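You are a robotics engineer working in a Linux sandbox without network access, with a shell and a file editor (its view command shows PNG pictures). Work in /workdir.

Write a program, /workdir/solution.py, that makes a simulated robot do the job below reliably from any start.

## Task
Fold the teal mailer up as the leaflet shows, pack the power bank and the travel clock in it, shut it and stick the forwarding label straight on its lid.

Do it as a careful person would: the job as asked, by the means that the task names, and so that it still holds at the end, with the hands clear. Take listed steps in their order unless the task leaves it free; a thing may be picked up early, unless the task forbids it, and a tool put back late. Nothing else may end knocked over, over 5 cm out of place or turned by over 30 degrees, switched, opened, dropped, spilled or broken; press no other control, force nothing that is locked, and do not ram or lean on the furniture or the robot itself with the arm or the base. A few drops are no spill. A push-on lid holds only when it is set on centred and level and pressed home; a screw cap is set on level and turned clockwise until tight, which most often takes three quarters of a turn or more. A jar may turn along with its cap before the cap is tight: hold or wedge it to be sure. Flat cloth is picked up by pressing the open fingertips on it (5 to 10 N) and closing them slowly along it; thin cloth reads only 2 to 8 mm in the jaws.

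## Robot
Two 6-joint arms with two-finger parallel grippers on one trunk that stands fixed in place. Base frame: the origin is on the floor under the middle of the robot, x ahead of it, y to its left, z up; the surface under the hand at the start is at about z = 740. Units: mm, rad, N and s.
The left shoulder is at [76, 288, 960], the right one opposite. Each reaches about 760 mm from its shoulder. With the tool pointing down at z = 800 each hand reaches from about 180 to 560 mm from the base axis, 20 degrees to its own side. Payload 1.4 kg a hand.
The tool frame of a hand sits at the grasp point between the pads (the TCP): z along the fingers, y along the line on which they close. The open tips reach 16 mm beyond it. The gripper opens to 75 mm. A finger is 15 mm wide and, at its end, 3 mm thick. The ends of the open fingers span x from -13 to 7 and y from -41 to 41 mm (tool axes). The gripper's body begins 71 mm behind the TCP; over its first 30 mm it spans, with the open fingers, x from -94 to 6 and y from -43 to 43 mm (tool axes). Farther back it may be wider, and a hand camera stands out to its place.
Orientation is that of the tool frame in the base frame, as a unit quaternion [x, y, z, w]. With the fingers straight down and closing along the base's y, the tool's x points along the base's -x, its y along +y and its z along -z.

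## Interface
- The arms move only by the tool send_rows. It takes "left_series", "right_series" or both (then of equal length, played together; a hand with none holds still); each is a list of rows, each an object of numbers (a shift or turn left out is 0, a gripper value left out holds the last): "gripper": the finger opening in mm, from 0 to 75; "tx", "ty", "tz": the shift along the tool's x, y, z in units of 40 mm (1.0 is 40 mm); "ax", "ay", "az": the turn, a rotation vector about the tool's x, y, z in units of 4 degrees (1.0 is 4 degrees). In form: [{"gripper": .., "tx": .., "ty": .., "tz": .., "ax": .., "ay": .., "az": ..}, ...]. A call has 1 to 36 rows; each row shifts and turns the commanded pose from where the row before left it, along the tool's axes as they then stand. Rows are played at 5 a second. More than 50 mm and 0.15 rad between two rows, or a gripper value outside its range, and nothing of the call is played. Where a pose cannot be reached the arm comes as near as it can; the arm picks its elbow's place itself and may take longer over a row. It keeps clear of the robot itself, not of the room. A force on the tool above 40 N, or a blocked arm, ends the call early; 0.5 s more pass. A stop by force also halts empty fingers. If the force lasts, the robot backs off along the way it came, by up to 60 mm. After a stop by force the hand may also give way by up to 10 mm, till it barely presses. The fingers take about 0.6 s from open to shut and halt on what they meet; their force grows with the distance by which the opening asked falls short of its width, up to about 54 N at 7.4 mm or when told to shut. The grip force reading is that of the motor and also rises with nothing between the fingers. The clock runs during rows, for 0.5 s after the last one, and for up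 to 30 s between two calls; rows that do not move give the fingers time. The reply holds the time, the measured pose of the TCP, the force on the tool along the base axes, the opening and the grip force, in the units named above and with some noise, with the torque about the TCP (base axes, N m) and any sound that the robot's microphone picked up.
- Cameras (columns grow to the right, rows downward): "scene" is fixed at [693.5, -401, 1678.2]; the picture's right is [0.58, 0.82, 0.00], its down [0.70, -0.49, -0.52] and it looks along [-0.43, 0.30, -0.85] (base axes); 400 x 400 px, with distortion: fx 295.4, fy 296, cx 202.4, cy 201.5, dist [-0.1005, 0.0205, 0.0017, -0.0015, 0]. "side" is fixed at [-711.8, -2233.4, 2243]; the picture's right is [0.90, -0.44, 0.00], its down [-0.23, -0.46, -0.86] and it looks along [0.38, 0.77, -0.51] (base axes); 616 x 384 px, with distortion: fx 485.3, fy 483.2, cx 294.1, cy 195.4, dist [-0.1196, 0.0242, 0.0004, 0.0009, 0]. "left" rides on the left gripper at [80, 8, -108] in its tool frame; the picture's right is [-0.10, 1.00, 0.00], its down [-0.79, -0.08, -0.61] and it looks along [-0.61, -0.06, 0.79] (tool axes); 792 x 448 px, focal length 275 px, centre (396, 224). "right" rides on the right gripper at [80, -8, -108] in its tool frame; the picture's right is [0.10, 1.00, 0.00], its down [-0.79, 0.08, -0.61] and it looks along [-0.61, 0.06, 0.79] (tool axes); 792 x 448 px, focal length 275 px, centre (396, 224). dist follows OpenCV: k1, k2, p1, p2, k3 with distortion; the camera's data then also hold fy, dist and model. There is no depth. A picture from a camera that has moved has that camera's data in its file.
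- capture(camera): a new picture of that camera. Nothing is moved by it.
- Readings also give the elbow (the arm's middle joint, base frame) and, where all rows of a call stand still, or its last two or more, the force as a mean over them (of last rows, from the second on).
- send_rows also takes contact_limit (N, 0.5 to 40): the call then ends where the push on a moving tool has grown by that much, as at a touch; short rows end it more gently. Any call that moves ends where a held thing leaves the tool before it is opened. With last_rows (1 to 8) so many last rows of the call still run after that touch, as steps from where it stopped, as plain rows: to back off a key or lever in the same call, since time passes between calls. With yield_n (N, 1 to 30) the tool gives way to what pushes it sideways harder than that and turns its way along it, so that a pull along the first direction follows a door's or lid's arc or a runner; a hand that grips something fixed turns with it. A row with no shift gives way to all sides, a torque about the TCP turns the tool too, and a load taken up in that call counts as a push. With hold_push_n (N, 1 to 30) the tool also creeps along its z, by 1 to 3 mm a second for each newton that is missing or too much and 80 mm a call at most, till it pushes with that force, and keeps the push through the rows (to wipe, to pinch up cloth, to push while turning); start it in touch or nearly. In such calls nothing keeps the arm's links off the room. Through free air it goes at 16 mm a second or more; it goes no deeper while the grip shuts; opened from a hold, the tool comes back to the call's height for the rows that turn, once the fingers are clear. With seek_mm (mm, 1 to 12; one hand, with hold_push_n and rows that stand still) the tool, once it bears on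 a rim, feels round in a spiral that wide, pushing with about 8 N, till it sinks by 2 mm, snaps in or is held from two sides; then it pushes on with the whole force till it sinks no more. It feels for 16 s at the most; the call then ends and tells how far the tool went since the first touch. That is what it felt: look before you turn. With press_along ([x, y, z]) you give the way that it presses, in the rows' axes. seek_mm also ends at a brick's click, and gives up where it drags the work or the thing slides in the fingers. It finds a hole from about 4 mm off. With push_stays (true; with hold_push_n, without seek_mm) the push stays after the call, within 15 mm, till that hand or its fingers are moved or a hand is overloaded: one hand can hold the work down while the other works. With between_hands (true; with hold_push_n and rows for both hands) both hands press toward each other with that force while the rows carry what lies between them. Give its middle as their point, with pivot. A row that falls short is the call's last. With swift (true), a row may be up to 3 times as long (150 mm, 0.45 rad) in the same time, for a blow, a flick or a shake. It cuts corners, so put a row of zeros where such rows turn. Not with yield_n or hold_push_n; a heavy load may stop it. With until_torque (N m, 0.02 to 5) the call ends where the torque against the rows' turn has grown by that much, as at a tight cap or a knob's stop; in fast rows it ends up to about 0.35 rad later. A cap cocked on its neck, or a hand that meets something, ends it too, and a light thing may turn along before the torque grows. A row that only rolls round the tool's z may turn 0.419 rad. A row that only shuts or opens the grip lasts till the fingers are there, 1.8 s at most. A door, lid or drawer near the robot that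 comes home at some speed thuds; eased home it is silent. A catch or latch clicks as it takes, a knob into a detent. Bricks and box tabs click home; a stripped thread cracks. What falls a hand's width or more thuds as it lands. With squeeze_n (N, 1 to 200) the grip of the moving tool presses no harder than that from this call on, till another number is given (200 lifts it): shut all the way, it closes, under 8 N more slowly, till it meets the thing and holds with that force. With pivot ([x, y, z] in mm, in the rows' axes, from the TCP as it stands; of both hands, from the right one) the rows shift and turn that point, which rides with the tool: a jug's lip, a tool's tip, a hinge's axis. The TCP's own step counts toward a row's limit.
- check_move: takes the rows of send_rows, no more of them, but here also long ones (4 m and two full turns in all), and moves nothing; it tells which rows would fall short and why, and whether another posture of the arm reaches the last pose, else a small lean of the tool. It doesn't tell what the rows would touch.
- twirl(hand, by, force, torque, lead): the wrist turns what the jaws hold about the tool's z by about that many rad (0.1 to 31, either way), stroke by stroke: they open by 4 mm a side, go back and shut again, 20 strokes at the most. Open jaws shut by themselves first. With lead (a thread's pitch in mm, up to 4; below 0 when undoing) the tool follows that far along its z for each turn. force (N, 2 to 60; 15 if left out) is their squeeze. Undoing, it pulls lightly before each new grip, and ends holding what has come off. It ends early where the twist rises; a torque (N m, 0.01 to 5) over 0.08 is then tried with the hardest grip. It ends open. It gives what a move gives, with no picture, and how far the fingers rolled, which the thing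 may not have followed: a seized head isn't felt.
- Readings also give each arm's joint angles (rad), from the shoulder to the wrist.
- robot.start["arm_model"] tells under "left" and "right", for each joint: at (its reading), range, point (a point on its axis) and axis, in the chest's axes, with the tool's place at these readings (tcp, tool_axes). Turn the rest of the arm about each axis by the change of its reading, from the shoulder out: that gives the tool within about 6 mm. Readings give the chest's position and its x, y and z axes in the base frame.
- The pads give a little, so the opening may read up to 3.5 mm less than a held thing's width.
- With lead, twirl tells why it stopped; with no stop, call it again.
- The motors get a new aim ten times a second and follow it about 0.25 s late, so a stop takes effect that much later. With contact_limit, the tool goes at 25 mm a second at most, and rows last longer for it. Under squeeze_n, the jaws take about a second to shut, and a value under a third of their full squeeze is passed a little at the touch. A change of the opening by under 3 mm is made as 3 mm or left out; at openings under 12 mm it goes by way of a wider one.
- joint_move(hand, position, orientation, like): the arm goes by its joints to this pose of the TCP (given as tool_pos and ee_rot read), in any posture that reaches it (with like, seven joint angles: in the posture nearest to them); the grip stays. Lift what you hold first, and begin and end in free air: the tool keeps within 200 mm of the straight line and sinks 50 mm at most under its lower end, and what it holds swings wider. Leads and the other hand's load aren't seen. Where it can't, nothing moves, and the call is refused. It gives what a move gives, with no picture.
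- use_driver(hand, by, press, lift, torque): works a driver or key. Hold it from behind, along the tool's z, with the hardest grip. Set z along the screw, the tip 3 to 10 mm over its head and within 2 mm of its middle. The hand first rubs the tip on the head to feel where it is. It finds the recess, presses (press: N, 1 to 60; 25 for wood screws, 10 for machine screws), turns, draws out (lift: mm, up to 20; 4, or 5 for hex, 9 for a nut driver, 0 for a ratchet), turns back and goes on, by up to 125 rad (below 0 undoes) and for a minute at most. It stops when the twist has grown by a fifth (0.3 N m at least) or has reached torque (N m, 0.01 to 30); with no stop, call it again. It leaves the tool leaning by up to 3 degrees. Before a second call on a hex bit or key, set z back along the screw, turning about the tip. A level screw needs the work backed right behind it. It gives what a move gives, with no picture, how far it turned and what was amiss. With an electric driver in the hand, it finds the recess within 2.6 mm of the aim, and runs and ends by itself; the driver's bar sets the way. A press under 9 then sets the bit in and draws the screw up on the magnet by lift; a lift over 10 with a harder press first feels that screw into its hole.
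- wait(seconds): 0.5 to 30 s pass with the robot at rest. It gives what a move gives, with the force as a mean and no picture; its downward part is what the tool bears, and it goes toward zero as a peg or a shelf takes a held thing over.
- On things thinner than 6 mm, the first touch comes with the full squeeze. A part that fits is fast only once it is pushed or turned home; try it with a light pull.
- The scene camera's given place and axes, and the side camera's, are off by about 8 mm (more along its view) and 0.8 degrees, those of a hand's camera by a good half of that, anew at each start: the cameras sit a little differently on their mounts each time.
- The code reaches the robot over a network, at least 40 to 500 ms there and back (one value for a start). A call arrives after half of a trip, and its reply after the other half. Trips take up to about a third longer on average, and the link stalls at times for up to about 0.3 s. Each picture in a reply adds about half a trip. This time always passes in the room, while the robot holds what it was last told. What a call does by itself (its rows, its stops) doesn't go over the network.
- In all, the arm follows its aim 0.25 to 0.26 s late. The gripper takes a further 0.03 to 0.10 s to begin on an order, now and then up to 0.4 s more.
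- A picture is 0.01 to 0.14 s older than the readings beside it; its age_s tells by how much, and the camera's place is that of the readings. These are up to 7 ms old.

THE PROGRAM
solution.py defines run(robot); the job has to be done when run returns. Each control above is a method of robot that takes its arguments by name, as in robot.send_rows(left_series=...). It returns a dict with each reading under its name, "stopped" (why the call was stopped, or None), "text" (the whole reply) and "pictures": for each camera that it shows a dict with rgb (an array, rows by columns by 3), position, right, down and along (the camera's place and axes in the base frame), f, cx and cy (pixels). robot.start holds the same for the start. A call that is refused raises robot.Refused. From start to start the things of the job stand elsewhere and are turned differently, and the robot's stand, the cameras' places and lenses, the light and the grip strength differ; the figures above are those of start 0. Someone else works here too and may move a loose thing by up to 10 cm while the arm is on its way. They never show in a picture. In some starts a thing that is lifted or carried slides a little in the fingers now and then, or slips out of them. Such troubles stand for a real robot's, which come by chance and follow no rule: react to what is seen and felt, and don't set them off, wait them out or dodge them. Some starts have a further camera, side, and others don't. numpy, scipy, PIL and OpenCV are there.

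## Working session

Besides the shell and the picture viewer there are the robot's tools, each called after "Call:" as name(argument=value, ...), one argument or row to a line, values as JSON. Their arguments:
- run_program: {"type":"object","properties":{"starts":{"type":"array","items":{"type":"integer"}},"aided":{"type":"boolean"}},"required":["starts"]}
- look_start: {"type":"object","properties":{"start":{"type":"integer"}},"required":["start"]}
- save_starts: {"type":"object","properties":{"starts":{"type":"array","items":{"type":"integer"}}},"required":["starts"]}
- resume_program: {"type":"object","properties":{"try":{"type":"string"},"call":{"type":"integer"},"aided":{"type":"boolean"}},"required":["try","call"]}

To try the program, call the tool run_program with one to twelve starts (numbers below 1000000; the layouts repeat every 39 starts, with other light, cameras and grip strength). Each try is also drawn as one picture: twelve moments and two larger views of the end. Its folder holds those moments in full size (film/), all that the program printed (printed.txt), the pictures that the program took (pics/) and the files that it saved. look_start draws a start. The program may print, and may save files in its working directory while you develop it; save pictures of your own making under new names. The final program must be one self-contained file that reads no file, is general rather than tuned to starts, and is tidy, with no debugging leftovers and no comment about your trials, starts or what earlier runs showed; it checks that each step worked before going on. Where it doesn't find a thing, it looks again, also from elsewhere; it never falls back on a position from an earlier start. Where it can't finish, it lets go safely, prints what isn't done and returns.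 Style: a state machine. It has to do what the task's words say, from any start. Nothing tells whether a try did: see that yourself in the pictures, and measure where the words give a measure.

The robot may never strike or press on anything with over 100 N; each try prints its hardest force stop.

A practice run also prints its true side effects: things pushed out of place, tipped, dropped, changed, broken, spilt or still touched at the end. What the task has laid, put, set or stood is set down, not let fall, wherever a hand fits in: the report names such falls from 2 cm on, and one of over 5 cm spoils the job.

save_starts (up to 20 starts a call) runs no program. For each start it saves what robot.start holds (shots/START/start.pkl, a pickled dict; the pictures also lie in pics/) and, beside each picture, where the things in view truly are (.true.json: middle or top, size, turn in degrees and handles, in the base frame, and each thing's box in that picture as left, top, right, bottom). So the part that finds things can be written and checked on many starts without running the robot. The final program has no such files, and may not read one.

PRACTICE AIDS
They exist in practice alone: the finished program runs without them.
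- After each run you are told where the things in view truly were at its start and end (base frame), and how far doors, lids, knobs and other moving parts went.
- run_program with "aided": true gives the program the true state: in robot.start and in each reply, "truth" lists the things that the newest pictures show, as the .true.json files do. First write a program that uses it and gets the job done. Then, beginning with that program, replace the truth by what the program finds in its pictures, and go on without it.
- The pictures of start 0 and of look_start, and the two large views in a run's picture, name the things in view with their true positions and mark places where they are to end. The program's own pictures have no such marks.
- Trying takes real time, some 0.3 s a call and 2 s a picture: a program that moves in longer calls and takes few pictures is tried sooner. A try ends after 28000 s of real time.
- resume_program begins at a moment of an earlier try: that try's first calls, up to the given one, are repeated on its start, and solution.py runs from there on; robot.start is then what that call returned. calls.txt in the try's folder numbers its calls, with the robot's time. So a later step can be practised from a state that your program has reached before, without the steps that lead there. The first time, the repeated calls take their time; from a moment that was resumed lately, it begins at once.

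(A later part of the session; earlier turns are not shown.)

```bash
cd /workdir && cat src/bench.py src/motion.py
```

```text
# ---------------------------------------------------------------- looking, playing strokes and shifting the mailer

Load = namedtuple('Load', 'thing stroke points')


class Bench:
    """The robot at its table, with what it believes."""
    HOME = np.array([230.0, 330.0, 960.0])
    OUTLOOKS = (((320, 230, 990), 10, 65), ((300, 170, 980), 0, -5), ((330, 260, 975), 0, -60))

    def __init__(self, robot):
        self.rig = Rig(robot)
        self.arms = self.rig.arms
        self.belief = Belief({hand: arm.model for hand, arm in self.arms.items()})
        self.planner = Planner(self.arms, self.belief)
        self.hold, self.anchor = None, None
        self.loads = {}

    # ---- going about

    @property
    def free_hands(self):
        return [hand for hand in HANDS if hand not in self.loads and not (self.hold and self.hold.hand == hand)]

    def travel(self, hand, goal, opening):
        arm, load = self.arms[hand], self.loads.get(hand)
        path = self.planner.route(hand, goal, max(arm.width, 0 if load else opening), load and load.points)
        self.rig.play({hand: (arm.commands(path), None if load else opening)}, rest=2)

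    def go_home(self, hand):
        goal = frame(DOWN, self.HOME * (1, SIDE[hand], 1))
        if apart(self.arms[hand].tool, goal)[0] > 30:
            self.travel(hand, goal, WIDE)

    def stand_back(self, hands=HANDS):
        for hand in hands:
            if hand in self.free_hands:
                self.go_home(hand)

    # ---- looking

    def overview(self):
        """Pictures of the whole table, from high above it."""
        shots = []
        for place, pitch, yaw in self.OUTLOOKS:
            goals = {hand: frame(rot_z(SIDE[hand] * yaw) @ rot_y(-pitch) @ DOWN, np.multiply(place, (1, SIDE[hand], 1)))
                     for hand in self.free_hands}
            self.rig.play({hand: self.rig.along(hand, goal, WIDE, step=28, angle=6) for hand, goal in goals.items()}, rest=3)
            shots += [self.rig.shot(hand) for hand in goals]
        return shots

    def outlooks(self, hands, target, worth, **ranges):
        """Worth, hand and tool frame of some views of a target, the best first."""
        options = [(worth(shot), hand, tool) for hand in hands for tool, shot in self.planner.views(hand, target, **ranges)]
        return sorted(options, key=lambda option: -option[0])

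    def view(self, outlooks):
        """Take a picture from the best of some outlooks."""
        if not outlooks:
            raise Setback('no camera can get a view')
        _, hand, tool = outlooks[0]
        self.travel(hand, tool, WIDE)
        return self.rig.shot(hand)

    def gaze(self, hand, target, nearest=180):
        """Take a picture of a target from as nearly above it as may be."""
        ranges = dict(steepness=(40, 88), distance=(nearest, 300))
        return self.view(self.outlooks([hand], target, lambda shot: unit(shot.camera[:3, 3] - target)[2], **ranges))

    def learn(self, shots, start=None, reaches=(16, 10, 6), least=0.62):
        """Fit the belief to pictures, if they bear it out."""
        mean, cov, found = self.belief.interpret(shots, start, reaches)
        agreement = np.concatenate([edges.agreement() for edges in found])
        if len(agreement) >= 20 and agreement.mean() > least:
            self.belief.adopt(mean, cov)
            return True
        return False

    def locate(self, shot, reach, turns):
        """Find the mailer in a picture, within some reach and turns of where it is believed to be."""
        steps = np.arange(-reach, reach + 1, 50.0)
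        start = self.belief.mean.copy()
        self.belief.aim(shot, start)
        place = cover([shot], self.belief.shape, self.belief.place + list(itertools.product(steps, steps, turns)))
        start[Belief.PLACE.start + np.array([0, 1, 5])] = place
        return self.learn([shot], start, (30, 20, 14, 9, 6), 0.68)

    def notice(self, shot, shift=2.0, twist=0.6):
        """Follow the mailer in a picture, however it has moved. Gives whether the picture made sense."""
        self.belief.loosen(shift, twist, 2.0)
        edges = len(self.belief.edges(shot, self.belief.mean).points)
        if edges < 25 or self.learn([shot]):
            return True
        before = self.belief.cov.copy()
        self.belief.loosen(12, 4, 10)
        if self.learn([shot], reaches=(28, 18, 12, 6), least=0.68):
            return True
        self.belief.loosen(60, 25, 0)
        if edges > 120 and not self.hold and self.locate(shot, 100, (-30, 0, 30)):
            return True
        self.belief.cov = before
        return False

    def look(self, hand, shift=2.0, twist=0.6):
        """Look from where a hand is; if that makes no sense, look from elsewhere and come back."""
        arm = self.arms[hand]
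        tool, opening = arm.tool, arm.opening
        if self.notice(self.rig.shot(hand), shift, twist):
            return
        place = self.belief.place
        if not any(self.notice(self.gaze(hand, self.belief.box()[:3, 3])) for _ in range(2)):
            raise Setback('the mailer does not look as it should')
        if self.lies_at(place):
            self.travel(hand, tool, opening)

    def inspect(self, name, tolerance):
        """Whether looking makes the angle of a crease known to some degrees. A hand lets go if the other cannot see it."""
        panel = BLANK.index[name]
        weights = np.eye(Belief.SIZE)[Belief.SHAPE.start + panel]
        for attempt in range(4):
            if self.belief.doubt(name) <= tolerance:
                break
            target = apply(self.belief.box() @ BLANK.frames(self.belief.shape)[panel], (*BLANK.outlines[panel].mean(0), 0))
            options = self.outlooks(self.free_hands, target, lambda shot: self.belief.gain(shot, weights), steepness=(20, 80), count=12)
            if self.hold and (attempt > 1 or not options or options[0][0] < self.belief.doubt(name) - tolerance):
                self.release()
            elif options:
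                self.notice(self.view(options), 1, 0.3)
        return self.belief.doubt(name) <= tolerance

    # ---- strokes

    def leg(self, stroke, name, part=slice(None), openings=None, **options):
        leg, box = stroke.legs[name], self.belief.box()
        if openings is None and stroke.hand not in self.loads:
            openings = leg.openings[part]
        self.rig.move(stroke.hand, box @ leg.poses[part], openings, rotate(box[:3, :3], leg.forces[part]), leg.point, **options)

    def arrive(self, stroke, name, part=slice(None), tolerance=1.2, **options):
        """Play a leg and end exactly at its last pose."""
        leg = stroke.legs[name]
        self.leg(stroke, name, part, rest=2, **options)
        self.rig.settle(stroke.hand, self.belief.box() @ leg.poses[part][-1], leg.point, tolerance)

    def follow(self, stroke, name, part=slice(None), tolerance=4.0, most=22.0, offset=np.zeros(3), **options):
        """Play a leg pose by pose, making up for how far the card holds the fingers back. Gives that amount."""
        leg, box, arm = stroke.legs[name], self.belief.box(), self.arms[stroke.hand]
        for pose, opening, force in list(zip(box @ leg.poses, leg.openings, rotate(box[:3, :3], leg.forces)))[part]:
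            for _ in range(3):
                self.rig.move(stroke.hand, frame(None, offset) @ pose, opening, force, leg.point, step=7.5, **options)
                error = apply(pose, leg.point) - apply(arm.tool, leg.point)
                offset = offset + 0.8 * error
                offset *= min(1, most / np.linalg.norm(offset))
                if np.linalg.norm(error) < tolerance:
                    break
        return offset

    def press(self, stroke, name, **options):
        """Play a leg by its forces, never asking for a pose far beyond what the fingers have met."""
        leg, box, arm = stroke.legs[name], self.belief.box(), self.arms[stroke.hand]
        for pose, force in zip(box @ leg.poses, rotate(box[:3, :3], leg.forces)):
            ahead = (apply(pose, leg.point) - apply(arm.tool, leg.point)) @ unit(force)
            self.rig.move(stroke.hand, frame(None, -max(ahead - 2, 0) * unit(force)) @ pose, None, force, leg.point, **options)

    def choose(self, families, hand):
        stroke = self.planner.best(families, hand)
        if stroke is None:
            raise Setback(f'the {hand} hand has no room for its stroke')
        return stroke

    def approach(self, stroke, tolerance=1.2):
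        """Go to a stroke's start, look again, and come up close."""
        near, before = stroke.legs['near'], self.belief.place
        self.stand_back([OTHER[stroke.hand]])
        self.travel(stroke.hand, self.belief.box() @ near.poses[0], near.openings[0])
        self.look(stroke.hand)
        if np.linalg.norm((self.belief.place - before) / (15, 15, 6)) > 1:
            raise Setback('the mailer has moved')
        stroke.reshape(self.belief.shape)
        self.arrive(stroke, 'near', slice(1, None), tolerance)

    def shut_on(self, hand, least, most):
        """Check that the shut fingers hold something of the right thickness."""
        if self.arms[hand].width >= most:
            self.rig.pause(1.5)
        if not least < self.arms[hand].width < most:
            raise Setback(f'the {hand} fingers missed their hold')

    # ---- holding and shifting the mailer

    def take(self, hold):
        """Have a hand hold the mailer, by a wall between its fingers or by pressing on it."""
        if hold.same(self.hold):
            return
        self.release()
        self.approach(hold, 2 if 'in' in hold.legs else 3)
        box, arm = self.belief.box(), self.arms[hold.hand]
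        self.anchor = box @ hold.legs['press'].poses[-1]
        if 'in' in hold.legs:
            self.arrive(hold, 'in', step=10)
            self.rig.grip(hold.hand, 0, rest=3, squeeze_n=200)
            self.shut_on(hold.hand, 1, 13)
            self.anchor = self.anchor @ inverse(box @ hold.legs['in'].poses[-1]) @ arm.tool
            self.belief.expect('front', hold.shapes[-1, BLANK.index['front']], 2)
            self.belief.lift(0, 1)
        else:
            self.leg(hold, 'press', rest=1)
        self.hold = hold

    def bear(self, share=1.0):
        """Bring the holding hand to its anchor, bearing down with a share of its push."""
        leg = self.hold.legs['press']
        forces = share * np.c_[[0.4, 0.8, 1]] * leg.forces[-1]
        self.rig.move(self.hold.hand, [self.anchor] * 3, None, forces, leg.point, step=10, angle=3, rest=2)

    def steer(self, motion):
        """Move the held mailer from its place by a motion in the base frame, and keep it there."""
        goal = motion @ self.anchor
        self.rig.move(self.hold.hand, goal, step=8, angle=3, rest=2)
        self.rig.settle(self.hold.hand, goal)

    def release(self):
        if self.hold:
            hold, self.hold = self.hold, None
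            self.rig.move(hold.hand, self.anchor, rest=1)
            if 'in' in hold.legs:
                self.rig.grip(hold.hand, 30)
                self.rig.move(hold.hand, backed(self.arms[hold.hand].tool, 65))
            else:
                self.rig.move(hold.hand, lifted(self.anchor, [10, 55]))
            self.belief.loosen(2, 0.6, 2)
            self.belief.lift(0, 0)

    def lies_at(self, place):
        miss = place - self.belief.place
        return np.hypot(*miss[:2]) < 9 and abs(wrap(miss[2])) < 3

    def carry(self, place, handles, wanted):
        """Slide the mailer toward a place by one of its walls, as far as one hold can."""
        places = self.planner.passage(place)
        hold, count = self.planner.handle(handles, places, [self.hold, wanted])
        self.take(hold)
        self.stand_back()
        grip = inverse(self.belief.box()) @ self.anchor
        goals = box_at(places[:count]) @ grip
        self.rig.move(hold.hand, goals, step=14, angle=4, rest=2)
        self.rig.settle(hold.hand, goals[-1])
        reached = self.arms[hold.hand].tool @ inverse(grip)
        self.belief.put((*reached[:2, 3], heading(reached[:3, 0])), 3, 1)
        self.belief.lift(0, 1)
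        self.anchor = self.belief.box() @ grip

    def drag(self, place, friction=0.6, slip=0.2):
        """Drag the flat mailer toward a place under two fingertips, one stretch of the way."""
        self.release()
        start, places = self.belief.place, self.planner.passage(place)
        holds, count = self.planner.draggers(DRAGS, places)
        for hold in holds:
            if hold.gap_to(self.arms[OTHER[hold.hand]].balls) < 30:
                self.go_home(OTHER[hold.hand])
            self.travel(hold.hand, self.belief.box() @ hold.legs['near'].poses[0], 0)
        self.look(holds[0].hand)
        if not self.lies_at(start):
            return
        start, places = self.belief.place, places[:count]
        track = np.concatenate([np.linspace(a, b, 4)[1:] for a, b in zip([start, *places], places)])
        track, presses, pulls = start + (1 + slip) * (track - start), {}, {}
        for hold in holds:
            leg, arm = hold.legs['press'], self.arms[hold.hand]
            poses = box_at(np.r_[[start], track]) @ leg.poses[-1]
            steps = np.diff(apply(poses, leg.point), axis=0)
            forces = leg.forces[-1] - friction * leg.forces[-1, 2] * steps / np.maximum(np.linalg.norm(steps, axis=1, keepdims=True), 1.5)
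            presses[hold.hand] = self.rig.along(hold.hand, self.belief.box() @ np.r_[hold.legs['near'].poses[1:], leg.poses],
                                                0, np.r_[[0 * UP], leg.forces], leg.point)
            pulls[hold.hand] = arm.joint_path(poses[1:]), forces, leg.point
        self.rig.play(presses, rest=1)
        self.belief.put(places[-1], 14, 5)
        self.rig.play({hand: (self.arms[hand].commands(*pull), None) for hand, pull in pulls.items()}, rest=2)
        self.rig.play({hand: self.rig.along(hand, lifted(arm.tool, [3, 12, 50])) for hand, arm in self.arms.items()}, rest=2)
        self.look(holds[0].hand)


# ---------------------------------------------------------------- moving the arms

TIP_END = np.array([0.0, 0.0, 16.0])
WIDE = 75.0


class Arm:
    """One arm: its readings, the pose last commanded, and commands that make up for the joints' friction."""
    FRICTION = np.radians([0.33, 1.1, 0.65, 0.45, 0.62, 0.45])

    def __init__(self, hand, start):
        self.hand = hand
        chest = frame(orthonormal(np.array(start['chest axes']).T), start['chest position'])
        self.chain = Chain(start['arm_model'][hand], chest, SIDE[hand])
        self.model, self.lens = ArmModel(self.chain), Lens(start['pictures'][hand])
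        self.read(start)
        self.resync()
        self.opening = min(self.width, WIDE)

    def read(self, reply):
        self.stated = frame(Rotation.from_quat(reply[self.hand + '_ee_rot']).as_matrix(), reply[self.hand + '_tool_pos'])
        self.q = self.chain.refine(self.stated, np.array(reply[self.hand + '_joint angles'])[JOINTS])
        self.width = reply[self.hand + '_grip_width']
        self.force = np.array(reply[self.hand + '_contact_force'])

    def resync(self):
        self.command, self.q_command = self.stated.copy(), self.q.copy()

    @property
    def lean(self):
        """Which way each joint is being urged, from -1 to 1."""
        return np.clip((self.q_command - self.q) / self.FRICTION, -1, 1)

    @property
    def tool(self):
        return self.model.links(self.q, self.lean)[0]

    @property
    def balls(self):
        """The arm where it is, and where the robot takes its command to put it."""
        return np.array([Bulk.centres(links, self.width)
                         for links in (self.model.links(self.q), self.chain.forward(self.q_command))])

    def joint_path(self, frames):
        path, margin = self.model.solve(frames)
        if margin.min() < -4:
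            raise Setback(f'the {self.hand} arm cannot reach that far')
        return path

    def commands(self, path, forces=None, point=TIP_END):
        """Commands that lead each joint by its friction along a path, and bear with forces at a tool point."""
        lead, last, out = self.lean * self.FRICTION, self.q, []
        for q in path:
            lead = np.clip(lead + 12 * (q - last), -self.FRICTION, self.FRICTION)
            out.append(q + lead)
            last = q
        return np.array(out) + (0 if forces is None else self.model.strain(path, forces, point))

    def even(self, commands, openings):
        """Commands with their openings, and steps put in wherever one would be too long for a row."""
        commands = np.clip(commands, *(self.chain.limits + (0.004, -0.004)).T)
        openings = np.broadcast_to(self.opening if openings is None else openings, len(commands))
        joints = np.r_[[self.q_command], commands]
        frames, out = self.chain.forward(joints)[0], []
        for i, opening in enumerate(openings):
            distance, angle = apart(frames[i], frames[i + 1])
            count = int(np.ceil(max(distance / 44, angle / 7.6, 1e-6)))
            out += [(q, opening) for q in np.linspace(joints[i], joints[i + 1], count + 1)[1:]]
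        return out

    def rows(self, steps):
        rows = []
        for q, opening in steps:
            T = self.chain.forward(q)[0]
            step = inverse(self.command) @ T
            values = np.r_[step[:3, 3] / 40, np.degrees(rot_log(step[:3, :3])) / 4]
            rows.append(dict(zip(('tx', 'ty', 'tz', 'ax', 'ay', 'az'), map(float, values))))
            if opening != self.opening:
                rows[-1]['gripper'] = self.opening = float(np.clip(opening, 0, WIDE))
            self.command, self.q_command = T, q
        return rows


class Rig:
    """Both arms and the robot that plays their rows."""

    def __init__(self, robot):
        self.robot, self.heard, self.slips = robot, '', 0
        self.arms = {hand: Arm(hand, robot.start) for hand in HANDS}

    def play(self, moves, rest=0, **options):
        """Play commands and openings, given per hand. A stop is a setback unless a contact limit asks for one."""
        steps = {hand: self.arms[hand].even(*move) for hand, move in moves.items()}
        length = max(map(len, steps.values())) + rest
        steps = {hand: some + [some[-1]] * (length - len(some)) for hand, some in steps.items()}
        for first in range(0, length, 36):
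            series = {hand + '_series': self.arms[hand].rows(some[first:first + 36]) for hand, some in steps.items()}
            reply = self.robot.send_rows(**series, **options)
            self.heard += ''.join(line for line in reply['text'].splitlines() if 'heard' in line)
            for arm in self.arms.values():
                arm.read(reply)
            if not reply['stopped'] and 'short by' not in reply['text']:
                continue
            left = {hand: ([arm.q_command], None) for hand, arm in self.arms.items()}
            for arm in self.arms.values():
                arm.resync()
            slip = re.search(r'row (\d+).*left the tool', reply['text'])
            if slip:
                self.slips += 1
                first = min(first + int(slip[1]), length - 1)
                left.update({hand: tuple(zip(*some[first:])) for hand, some in steps.items()})
                return self.play(left, **options)
            if 'contact_limit' in options:
                return False
            raise Setback(f"a move ended early: {reply['stopped'] or 'it fell short'}")
        return True

    def along(self, hand, goals, openings=None, forces=None, point=TIP_END, step=15.0, angle=5.0):
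        """Commands and openings for a path through goals; openings and forces are given at the goals."""
        arm = self.arms[hand]
        goals = np.reshape(goals, (-1, 4, 4))
        pieces = [densify(a, [b], step, angle, point) for a, b in zip([arm.tool, *goals], goals)]
        ends = np.cumsum([len(piece) for piece in pieces]) - 1
        rows = np.arange(ends[-1] + 1)
        if openings is not None:
            openings = np.interp(rows, ends, np.broadcast_to(openings, len(goals)))
        if forces is not None:
            forces = np.array([np.interp(rows, ends, part) for part in np.broadcast_to(forces, (len(goals), 3)).T]).T
        return arm.commands(arm.joint_path(np.concatenate(pieces)), forces, point), openings

    def move(self, hand, goals, openings=None, forces=None, point=TIP_END, step=15.0, angle=5.0, **options):
        return self.play({hand: self.along(hand, goals, openings, forces, point, step, angle)}, **options)

    def grip(self, hand, opening, rest=2, **options):
        """Work the fingers alone. Gives the width that they come to."""
        arm = self.arms[hand]
        self.play({hand: ([arm.q_command], opening)}, rest, **options)
        return arm.width

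    def pause(self, seconds):
        reply = self.robot.wait(seconds=seconds)
        for arm in self.arms.values():
            arm.read(reply)

    def settle(self, hand, goal, point=TIP_END, tolerance=1.2):
        """Work off what the soft joints leave between the tool and its goal."""
        arm = self.arms[hand]
        for _ in range(3):
            distance = apart(arm.tool, goal, point)[0]
            if distance < tolerance:
                break
            if distance > 16:
                raise Setback(f'something is in the way of the {hand} hand')
            error = arm.joint_path(goal) - arm.q
            urge, need = arm.q_command - arm.q, np.sign(error) * arm.FRICTION
            slipping = np.sign(error) * (urge - need) > -0.3 * arm.FRICTION
            urge = np.where(np.abs(error) > np.radians(0.08), np.where(slipping, urge, need) + error, urge)
            self.play({hand: ([arm.q + urge], None)}, rest=2)

    def shot(self, hand):
        picture = self.robot.capture(camera=hand)['pictures'][hand]
        image = cv2.GaussianBlur(np.ascontiguousarray(picture['rgb'][..., :3]), (0, 0), 0.7)
        return Shot(self.arms[hand], self.arms[hand].q, [arm.balls[0] for arm in self.arms.values()], image)
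```

```bash
cd /workdir && cat src/plan.py src/repertoire.py
```

```text
# ---------------------------------------------------------------- choosing strokes, places and routes

class Leg:
    """Part of a stroke: tool poses in the box frame, with the opening, push and mailer's shape at each.

    The mailer may be raised off the table for it, and the hand may be alone, the other having let go.
    """

    def __init__(self, poses, opening, shape, point=TIP_END, touches=(), press=0.0, way=-UP):
        self.poses, self.point = poses, np.reshape(point, (-1, 3))[0]
        count = poses.shape[:-2]
        self.openings, self.shape = np.broadcast_to(opening, count), shape
        self.touches = np.isin(BLANK.names, touches)
        self.forces = np.broadcast_to(press, count)[..., None] * way
        self.raised, self.alone = 0.0, False


class Family:
    """A kind of stroke: a function that gives its cost and named legs, and the values to try for its arguments."""

    def __init__(self, build, **values):
        self.build, self.names = build, list(values)
        self.rows = np.array(list(itertools.product(*values.values())), float)

    def outline(self, shape):
        """The cost of each member, and the first and last poses of its legs."""
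        cost, legs = self.build(shape, **{name: self.rows[:, [i]] for i, name in enumerate(self.names)})
        poses = [np.broadcast_to(leg.poses[..., [0, -1], :, :], (len(self.rows), 2, 4, 4)) for leg in legs.values()]
        return np.broadcast_to(cost, (len(self.rows), 1))[:, 0], np.concatenate(poses, 1)


class Stroke:
    """One member of a family, for one hand."""

    def __init__(self, family, row, hand, shape):
        self.family, self.row, self.hand = family, row, hand
        self.values = dict(zip(family.names, family.rows[row, :, None]))
        self.margin, self.balls = 0.0, None
        self.reshape(shape)

    def reshape(self, shape):
        cost, self.legs = self.family.build(shape, **self.values)
        self.cost = float(np.sum(cost))

    def shift(self, motion):
        for leg in self.legs.values():
            leg.poses = motion @ leg.poses

    def kept(self, *names):
        """Some of its values, for a stroke that goes on with the same grip."""
        return {name: self.values[name] for name in names}

    def same(self, other):
        return other is not None and (self.family, self.row, self.hand) == (other.family, other.row, other.hand)

    @property
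    def shapes(self):
        return np.concatenate([np.broadcast_to(leg.shape, (len(leg.poses), BLANK.count)) for leg in self.legs.values()])

    @property
    def shared(self):
        """The poses at which the other hand is still there."""
        return np.concatenate([[not leg.alone] * len(leg.poses) for leg in self.legs.values()])

    def gap_to(self, balls):
        return min(map(np.min, map(Bulk.between, balls, self.balls[:, self.shared])))

    @property
    def score(self):
        return min(self.margin, Planner.AMPLE) - self.cost


def rim_at(places, shapes):
    """Points along the mailer's edges in all of some shapes, for each of some places."""
    rim = apply(BLANK.frames(shapes)[..., BLANK.owner[::4], :, :], BLANK.edge[::4]).reshape(-1, 3)
    boxes = box_at(places)
    return rim @ np.swapaxes(boxes[..., :3, :3], -1, -2) + boxes[..., None, :3, 3]


def thread(ends, nodes, gaps, length, berth):
    """Corners of the shortest way between two ends, by way of some nodes, that keeps a berth where the ends allow."""
    end_gaps = gaps(ends)

    def clear(points):
        allowed = np.min([gap + 0.2 * length(points, end) for gap, end in zip(end_gaps, ends)], 0)
        return gaps(points) > np.minimum(berth, allowed) - 3
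    if clear(np.linspace(*ends, int(length(*ends) / 14) + 3)).all():
        return ends
    nodes = np.r_[ends, nodes[clear(nodes)]]
    costs, checked = length(nodes[:, None], nodes) + 40, set()
    for _ in range(400):
        before = csgraph.dijkstra(csr_matrix(costs), indices=1, return_predecessors=True)[1]
        if before[0] < 0:
            break
        way = [0]
        while way[-1] != 1:
            way.append(before[way[-1]])
        for a, b in zip(way, way[1:]):
            if (a, b) not in checked and not clear(np.linspace(nodes[a], nodes[b], int(costs[a, b] / 14))).all():
                costs[a, b] = costs[b, a] = 0
                break
            checked.add((a, b))
        else:
            return nodes[way]
    return None


class Planner:
    """Knows what is in the way, and finds strokes, places and routes that keep clear of it."""
    AMPLE, BERTH, APART = 14.0, 28.0, 14.0
    SHIFTS = np.array(list(itertools.product(range(-90, 61, 30), range(-175, 141, 35), range(-36, 37, 12))), float)

    def __init__(self, arms, belief):
        self.arms, self.belief = arms, belief
        self.blocks, self.ignored, self.ground = {}, set(), None
        self.random = np.random.default_rng(0)

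    @contextmanager
    def ignoring(self, names):
        before, self.ignored = self.ignored, self.ignored | set(names)
        try:
            yield
        finally:
            self.ignored = before

    def thing_gaps(self, points):
        gaps = self.ground.gaps(points) if self.ground else np.full(points.shape[:-1], np.inf)
        return np.min([gaps] + [block.gaps(points) for name, block in self.blocks.items() if name not in self.ignored], 0)

    def free_gaps(self, balls, panels):
        """The least gap from an arm's balls to the table, the mailer and other things."""
        gaps = np.min([balls[..., 2] - TABLE_Z, BLANK.gaps(panels, balls).min(-2), self.thing_gaps(balls)], 0)
        return (gaps - Bulk.RADII).min(-1)

    def work_gaps(self, balls, card=np.inf):
        """Like free gaps, ball by ball, for a hand at work: the fingers' places are known best and need least room."""
        near = np.minimum(card, self.thing_gaps(balls) - Bulk.RADII)
        return np.minimum((near + 2) * Bulk.CARE, balls[..., 2] - TABLE_Z - Bulk.RADII + Bulk.AT_WORK)

    @staticmethod
    def body_gap(commanded):
        """The room left before the robot would refuse a command as too near its own stand."""
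        return (STAND.gaps(commanded) - Bulk.RADII)[..., :Bulk.LOWER].min(-1) - 12

    def clearance(self, places, shapes):
        """The room that the mailer has at each of some places, in any of some shapes."""
        points = rim_at(places, shapes)
        gaps = np.minimum(self.thing_gaps(points), np.maximum(points[..., 0] - 110, 0) + STAND.gaps(points) / 4)
        return np.minimum(gaps.min(-1), self.ground.support(places) - 45)

    def rate(self, stroke, box):
        """The least room that a stroke has, to things (mm) or to the joints' limits (degrees)."""
        arm, margins, swept = self.arms[stroke.hand], [], []
        for leg in stroke.legs.values():
            base, forces = frame(None, leg.raised * UP) @ box, rotate(box[:3, :3], leg.forces)
            q, spare = arm.model.solve(base @ leg.poses, exact=False)
            urged = q + arm.model.strain(q, forces, leg.point)
            balls, commanded = (Bulk.centres(links, leg.openings) for links in (arm.model.links(q), arm.chain.forward(urged)))
            card = BLANK.gaps(base @ BLANK.frames(leg.shape), balls) - Bulk.RADII
            card[:, leg.touches, :Bulk.FINGERS] = np.inf
            margins += [spare.min(), arm.model.spare(urged).min() + 4, self.work_gaps(balls, card.min(1)).min(),
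                        self.body_gap(commanded).min(), 50 - np.degrees(np.abs(np.diff(q, axis=0)).max(initial=0)),
                        self.ground.support(balls[forces[:, 2] < -6, :Bulk.FINGERS:Bulk.FINGERS // 2]).min(initial=99)]
            swept.append([balls, commanded])
        stroke.margin, stroke.balls = min(margins), np.concatenate(swept, 1)
        return stroke

    def strokes(self, families, box, shape, hands=HANDS, count=1, limit=80):
        """The best strokes of some families, the best first."""
        promising = []
        for family in families:
            cost, poses = family.outline(shape)
            for hand in hands:
                spare = self.arms[hand].model.solve(box @ poses, exact=False)[1].min(1)
                bound = np.minimum(spare, self.AMPLE) - cost
                promising += [(bound[row], family, row, hand) for row in np.flatnonzero(spare > 0)]
        promising.sort(key=lambda entry: -entry[0])
        found = []
        for bound, family, row, hand in promising[:limit]:
            if len(found) >= count and found[count - 1].score >= bound:
                break
            stroke = self.rate(Stroke(family, row, hand, shape), box)
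            if stroke.margin > 0:
                found = sorted(found + [stroke], key=lambda s: -s.score)
        return found[:count]

    def best(self, families, hand):
        """The best stroke for a hand, where the mailer and the other hand are now."""
        found = self.strokes(families, self.belief.box(), self.belief.shape, [hand], count=24)
        for stroke in found:
            stroke.margin = min(stroke.margin, stroke.gap_to(self.arms[OTHER[hand]].balls) - self.APART / 2)
        return max((stroke for stroke in found if stroke.margin > 0), key=lambda stroke: stroke.score, default=None)

    def pair(self, works, holds, box, shape, hand, kept=None):
        """The best stroke for a hand, with a hold for the other if any are named. Gives score, margin, stroke and hold."""
        best = -np.inf, 0, None, None
        workers = self.strokes(works, box, shape, [hand], count=6 if holds else 1)
        if not workers or not holds:
            return (workers[0].score, workers[0].margin, workers[0], None) if workers else best
        panels = box @ BLANK.frames(workers[0].shapes[workers[0].shared])
        for hold in self.strokes(holds, box, shape, [OTHER[hand]], count=30):
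            pressed = hold.balls[:, -1]
            card = (BLANK.gaps(panels, pressed[0]) - Bulk.RADII + 2) * Bulk.CARE
            card[:, hold.legs['press'].touches, :Bulk.FINGERS] = np.inf
            for work in workers:
                margin = min(work.margin, hold.margin, card.min(), self.AMPLE)
                cost = work.cost + hold.cost - 3 * hold.same(kept)
                if margin > 0 and margin - cost > best[0]:
                    margin = min(margin, work.gap_to(pressed) - self.APART)
                    if margin > 0 and margin - cost > best[0]:
                        best = margin - cost, margin, work, hold
        return best

    def station(self, fold, kept=None):
        """A place for the mailer, at or near one of a fold's stations, with a stroke and a hold for it."""
        here, shape, options = self.belief.place, self.belief.shape, []
        for hand, *nominal in fold.stations:
            shifts = np.r_[[[*(here[:2] - nominal[:2]), wrap(here[2] - nominal[2])]], self.SHIFTS]
            costs = np.linalg.norm(shifts / (30, 40, 10), axis=1) + (abs(shifts[0, 2]) / 60 + 1.5) * (np.arange(len(shifts)) > 0)
            roomy = self.clearance(nominal + shifts, shape) > 12
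            options += [(cost, hand, place) for cost, place in zip(costs[roomy], (nominal + shifts)[roomy]) if cost < 8]
        best, tried = (-np.inf, 0), 0
        for cost, hand, place in sorted(options, key=lambda option: option[0])[:150]:
            score, margin, work, hold = self.pair(fold.works, fold.holds, box_at(place), shape, hand, kept)
            if work and score - cost > best[0] and self.clearance(place, work.shapes) > 8:
                best = score - cost, margin, place, work, hold
            tried += best[1] > 0
            if best[1] >= fold.ample - 0.5 * tried and tried > 0:
                break
        if not tried:
            raise Setback('there is no place with room for the next fold')
        return best[2:]

    def passage(self, goal):
        """Places by way of which the mailer can slide to a goal."""
        start, shape = self.belief.place, self.belief.shape
        short = wrap(goal[2] - start[2])

        def length(a, b):
            return np.linalg.norm((a - b) * (1, 1, 3.5), axis=-1)
        for twist in (short, short - 360 * np.sign(short)):
            ends = np.array([start, (*goal[:2], start[2] + twist)])
            nodes = self.random.uniform((320, -170, ends[:, 2].min() - 10), (490, 170, ends[:, 2].max() + 10), (250, 3))
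            corners = thread(ends, nodes, lambda places: self.clearance(places, shape), length, 15)
            if corners is not None:
                return np.concatenate([np.linspace(a, b, int(length(a, b) / 20) + 2)[1:] for a, b in zip(corners, corners[1:])])
        raise Setback('the mailer has no free way')

    def reach(self, hold, places):
        """Along how many of some places a hold can take the mailer, with what margin, and the arm's balls on the way."""
        model, leg = self.arms[hold.hand].model, hold.legs['press']
        q, spare = model.solve(box_at(places) @ leg.poses[-1], exact=False)
        balls = Bulk.centres(model.links(q), leg.openings[-1])
        margins = np.min([spare, self.work_gaps(balls).min(-1), self.body_gap(balls)], 0)
        count = np.argmax(np.r_[margins < 2, True])
        return count, margins[:count].min(initial=min(hold.margin, self.AMPLE)), balls

    def handle(self, families, places, wanted):
        """The hold that takes the mailer farthest along some places, and how many of them; wanted ones come first."""
        best = -np.inf, None, 0
        for hold in self.strokes(families, self.belief.box(), self.belief.shape, count=60, limit=200):
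            count, margin, _ = self.reach(hold, places)
            if count >= min(3, len(places)):
                score = 2 * count + 30 * (count == len(places)) + margin - hold.cost + 12 * sum(map(hold.same, wanted))
                best = max(best, (score, hold, count), key=lambda entry: entry[0])
        if best[1] is None:
            raise Setback('no hand can shift the mailer')
        return best[1:]

    def draggers(self, families, places, most=95.0):
        """Two fingertip holds, well apart, that take the flat mailer farthest along some places, and how many of them."""
        box, options = self.belief.box(), {hand: [] for hand in HANDS}
        for family, hand in itertools.product(families, HANDS):
            for hold in self.strokes([family], box, self.belief.shape, [hand], count=4, limit=8):
                leg = hold.legs['press']
                track = apply(np.r_[[box], box_at(places)], apply(leg.poses[-1], leg.point))
                way = np.cumsum(np.linalg.norm(np.diff(track, axis=0), axis=1))
                count, margin, balls = self.reach(hold, places[(way < most) & (self.ground.support(track[1:]) > 15)])
                options[hand].append((count, margin - hold.cost, track[0], balls, hold))
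        pairs = [(3 * min(a[0], b[0]) + min(a[1], b[1]) + 0.1 * min(np.linalg.norm(a[2] - b[2]), 260), a, b)
                 for a, b in itertools.product(*options.values()) if min(a[0], b[0]) and np.linalg.norm(a[2] - b[2]) > 170]
        for _, a, b in sorted(pairs, key=lambda pair: -pair[0])[:150]:
            count = min(a[0], b[0])
            if a[4].gap_to(b[4].balls[:, -1]) > 30 and min(Bulk.between(a[3][i], b[3][i]).min() for i in (count // 2, count - 1)) > 30:
                return (a[4], b[4]), count
        raise Setback('the hands cannot drag the mailer')

    def route(self, hand, goal, opening, load=None):
        """Joint angles by way of which the hand gets to a frame, clear of everything; load is points of what it holds."""
        arm, others = self.arms[hand], self.arms[OTHER[hand]].balls
        panels = self.belief.box() @ BLANK.frames(self.belief.shape)

        def gaps(q):
            links = arm.model.links(q)
            balls, commanded = Bulk.centres(links, opening), Bulk.centres(arm.chain.forward(q), opening)
            arms = np.minimum(Bulk.between(balls, others[0]), Bulk.between(commanded, others[1])).min(-1)
            least = [self.free_gaps(balls, panels), arms, self.body_gap(commanded) + 12]
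            if load is not None:
                points = apply(links[0][:, None], load)
                least += [BLANK.gaps(panels, points).min((1, 2)), self.thing_gaps(points).min(1), points[..., 2].min(1) - TABLE_Z]
            return np.min(least, 0)

        def length(a, b):
            return np.linalg.norm((a - b) * (400, 400, 330, 230, 180, 110), axis=-1)
        ends = np.array([arm.q, arm.joint_path(goal)])
        backed = [frame(None, up * UP) @ T @ frame(None, -back * UP) for T in (arm.tool, goal)
                  for back, up in ((40, 0), (90, 0), (0, 40), (0, 90), (60, 60), (30, 150))]
        backed, spare = arm.model.solve(np.array(backed), exact=False)
        for spread in (1, 1.6):
            about = ends[0] + self.random.uniform(-0.2, 1.2, (90, 1)) * (ends[1] - ends[0])
            about += spread * self.random.normal((0, -0.25, 0, -0.1, 0, 0), (0.3, 0.3, 0.25, 0.4, 0.3, 0.4), (90, 6))
            nodes = np.r_[backed[spare > 0], np.clip(about, *(arm.chain.limits + (0.15, -0.15)).T)]
            corners = thread(ends, nodes, gaps, length, self.BERTH / spread)
            if corners is not None:
                return self.paced(corners, length)
        raise Setback(f'the {hand} hand has no free way')

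    @staticmethod
    def paced(corners, length):
        """Rows along straight lines of joint angles, slow at the corners."""
        rows = []
        for a, b in zip(corners, corners[1:]):
            t = np.linspace(0, 1, int(length(a, b) / 32) + 3)[1:, None]
            rows.append(a + (b - a) * (t - 0.7 * np.sin(2 * np.pi * t) / (2 * np.pi)))
        return np.concatenate(rows)

    def views(self, hand, target, steepness=(30, 85), distance=(160, 290), count=24):
        """Some tool frames from which a hand's camera has a target in its clear half, each with its planned shot."""
        arm, other, draw = self.arms[hand], self.arms[OTHER[hand]].balls[0], self.random.uniform
        ahead = rotate(rot_z(draw(0, 360, 700)) @ rot_y(draw(*steepness, 700)), X)
        axes = pointing(ahead, self.random.normal(size=(700, 3))) @ rot_x(draw(-24, -8, 700)) @ rot_y(draw(-25, 25, 700))
        tools = frame(axes, target - draw(*distance, (700, 1)) * ahead) @ inverse(arm.model.mount)
        q, spare = arm.model.solve(tools, exact=False)
        tools, q = tools[spare > 8][:5 * count], q[spare > 8][:5 * count]
        balls = Bulk.centres(arm.model.links(q), WIDE)
        gaps = [self.free_gaps(balls, self.belief.box() @ BLANK.frames(self.belief.shape)),
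                Bulk.between(balls, other).min(-1) - 15, self.body_gap(balls)]
        return [(tools[i], Shot(arm, q[i], [balls[i], other])) for i in np.flatnonzero(np.min(gaps, 0) > 25)[:count]]


# ---------------------------------------------------------------- the folds: strokes, holds and stations

class Fold:
    """Strokes for one piece of work, holds for the other hand, stations (hand, x, y, yaw), and the room that will do."""

    def __init__(self, works, holds, *stations, ample=9.0):
        self.works, self.holds, self.stations, self.ample = works, holds, stations, ample


def station(end, x, y, yaw):
    """A station for the right hand at the R end, or its mirror image for the left hand at the L end."""
    return ('right', x, y, yaw) if end == 'R' else ('left', x, -y, -180 - yaw)


BOTH, ROUND = (1, -1), range(0, 360, 30)
FLAT = ['floor'] + [name + end for name in ('outer', 'top', 'inner') for end in SIGN]
FIRST_EAR, BACK_EAR, FLAT_PLACE = 'front_earL', 'back_earR', (400, -40, -119)
UPRIGHT = 88.5

DRAGS = [Family(press_stroke(BLANK.names, push=6.0), x=[x], y=[y], facing=ROUND, lean=(5, 20))
         for x, y in ((-180, 0), (-120, 0), (-45, 0), (45, 0), (120, 0), (180, 0), (0, -20), (-40, 90), (40, 90), (-45, 175), (45, 175), (0, 245))]
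FLAP_HOLD = [Family(press_stroke(FLAT, opening=50.0, push=10.0), x=(80, 120), y=[0], facing=ROUND, lean=(10, 25))]
FRONT_CLAMP = [Family(clamp_stroke('front', 7.0, UPRIGHT), side=BOTH, lean=(0, 15, 30, 42), along=(-40, -22, 22, 40))]
SIDE_CLAMP = {end: [Family(clamp_stroke('outer' + end, 9.0), side=BOTH, lean=(15, 30, 45, 55), along=(-20, 0, 20))] for end in SIGN}
TRAY_CLAMP = FRONT_CLAMP + SIDE_CLAMP['R'] + SIDE_CLAMP['L']

RAISE_EAR = Fold([Family(pinch_stroke(FIRST_EAR), side=BOTH, lean=(0, 10, 20), along=[78])], [], ('left', *FLAT_PLACE))
RAISE_FRONT = Fold([Family(wall_stroke(FIRST_EAR, 104, 52), side=[1], lean=[40], along=[98], slope=[45], middle=[0], last=[0])],
                   FLAP_HOLD, ('left', *FLAT_PLACE))
FOLD_FRONT = Fold([Family(flap_stroke('front'), side=[1], lean=(20, 30, 40, 50), along=(-50, -25, 25, 50))], [], ('right', *FLAT_PLACE), ample=7)
FOLD_BACK = Fold([Family(wall_stroke(BACK_EAR, aloft=True), side=[-1], lean=(-32, -26, -20), along=[100], slope=[50], middle=[0],
                         last=[-25])], FRONT_CLAMP, ('right', 430, 10, -123), ample=4.5)
FOLD_EAR, ROLL, NUDGE, SEAT, CURL = {}, {}, {}, {}, {}
for END, S in SIGN.items():
    FOLD_EAR['front_ear' + END] = Fold(
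        [Family(poke_stroke('front_ear' + END, 156), up=BOTH, along=[-90 * S], lean=(20, 32, 45, 58), twist=ROUND,
                first=(-35, -20, -5), last=(15, 30, 45))], FRONT_CLAMP, station(END, 420, 20, -106))
    FOLD_EAR['back_ear' + END] = Fold(
        [Family(poke_stroke('back_ear' + END, 160, sink=0.5), up=[S], along=(76 * S, 82 * S), lean=(35, 45, 55), twist=ROUND,
                first=(-20, -5, 10), last=(15, 30))], FRONT_CLAMP, station(END, 420, 20, -122), ample=5)
    ROLL[END] = Fold([Family(roll_stroke(END), side=BOTH, lean=(10, 20, 30), along=(-15, 0, 15))], FRONT_CLAMP, station(END, 420, 20, -90))
    NUDGE[END] = [Family(nudge_stroke(END), lean=(20, 35, 50, 60), slope=(50, 65, 80, 90), twist=ROUND)]
    SEAT[END] = [Family(seat_stroke(END), facing=(90, 270), tilt=(-15, 0, 15), along=(-10, 0, 10))]
    CURL[END] = Fold([Family(curl_stroke('wing' + END), side=BOTH, lean=(-50, -35, -20, 0, 20, 35, 50), along=[165 * S],
                             first=(-35, -20, 0), last=(0, 12))], SIDE_CLAMP['L' if END == 'R' else 'R'], station(END, 430, 0, -130), ample=4.5)
BEND_TUCK = Fold([Family(tuck_stroke(), side=BOTH, lean=range(-45, 46, 15), along=(-25, 0, 25), slope=(3, 15, 30), back=(10, 20, 30, 40))],
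                 TRAY_CLAMP, station('L', 430, 10, -133), station('R', 430, 10, -133))
SHUTTING_PLACE = 'right', 420, -30, -130
SHUT = Fold([Family(close_stroke(), side=BOTH, lean=range(-30, 31, 15), along=(-25, 0, 25))], [], SHUTTING_PLACE)
PRESS_LID = Fold([Family(press_stroke(BLANK.names, WALL, 40.0, 12.0), x=[0], y=[-38], facing=ROUND, lean=(0, 15, 30))], [], SHUTTING_PLACE)

SLOT, PACKING_PLACE = 28.5, ('right', 420, 20, -92)
LEVEL_GRIP = dict(facing=BOTH, tilt=(0, 5, -5), skew=(0, 10, -10), along=[0])
ANY_GRIP = dict(facing=BOTH, lean=(25, 35, 45), tilt=(0, 5, -5, 10, -10), skew=(0, 10, -10, 18, -18), along=(0, 15, -15))
PARKING = np.array(list(itertools.product(range(290, 531, 40), range(-520, -279, 30), [TABLE_Z])))

LABEL_GRIP = dict(side=BOTH, lean=range(-30, 31, 10), slope=(25, 35, 45, 55, 62, 70), along=(42, -42))
PIN, *DABS = ([Family(press_stroke(BLANK.names, WALL), x=[LABEL_PLACE[0, 3] + x], y=[LABEL_PLACE[1, 3] + y], facing=ROUND, lean=(0, 15, 30, 45))]
              for x, y in ((0, 12), (0, -24), (-40, -24), (40, -24), (40, 24), (-40, 24)))
```

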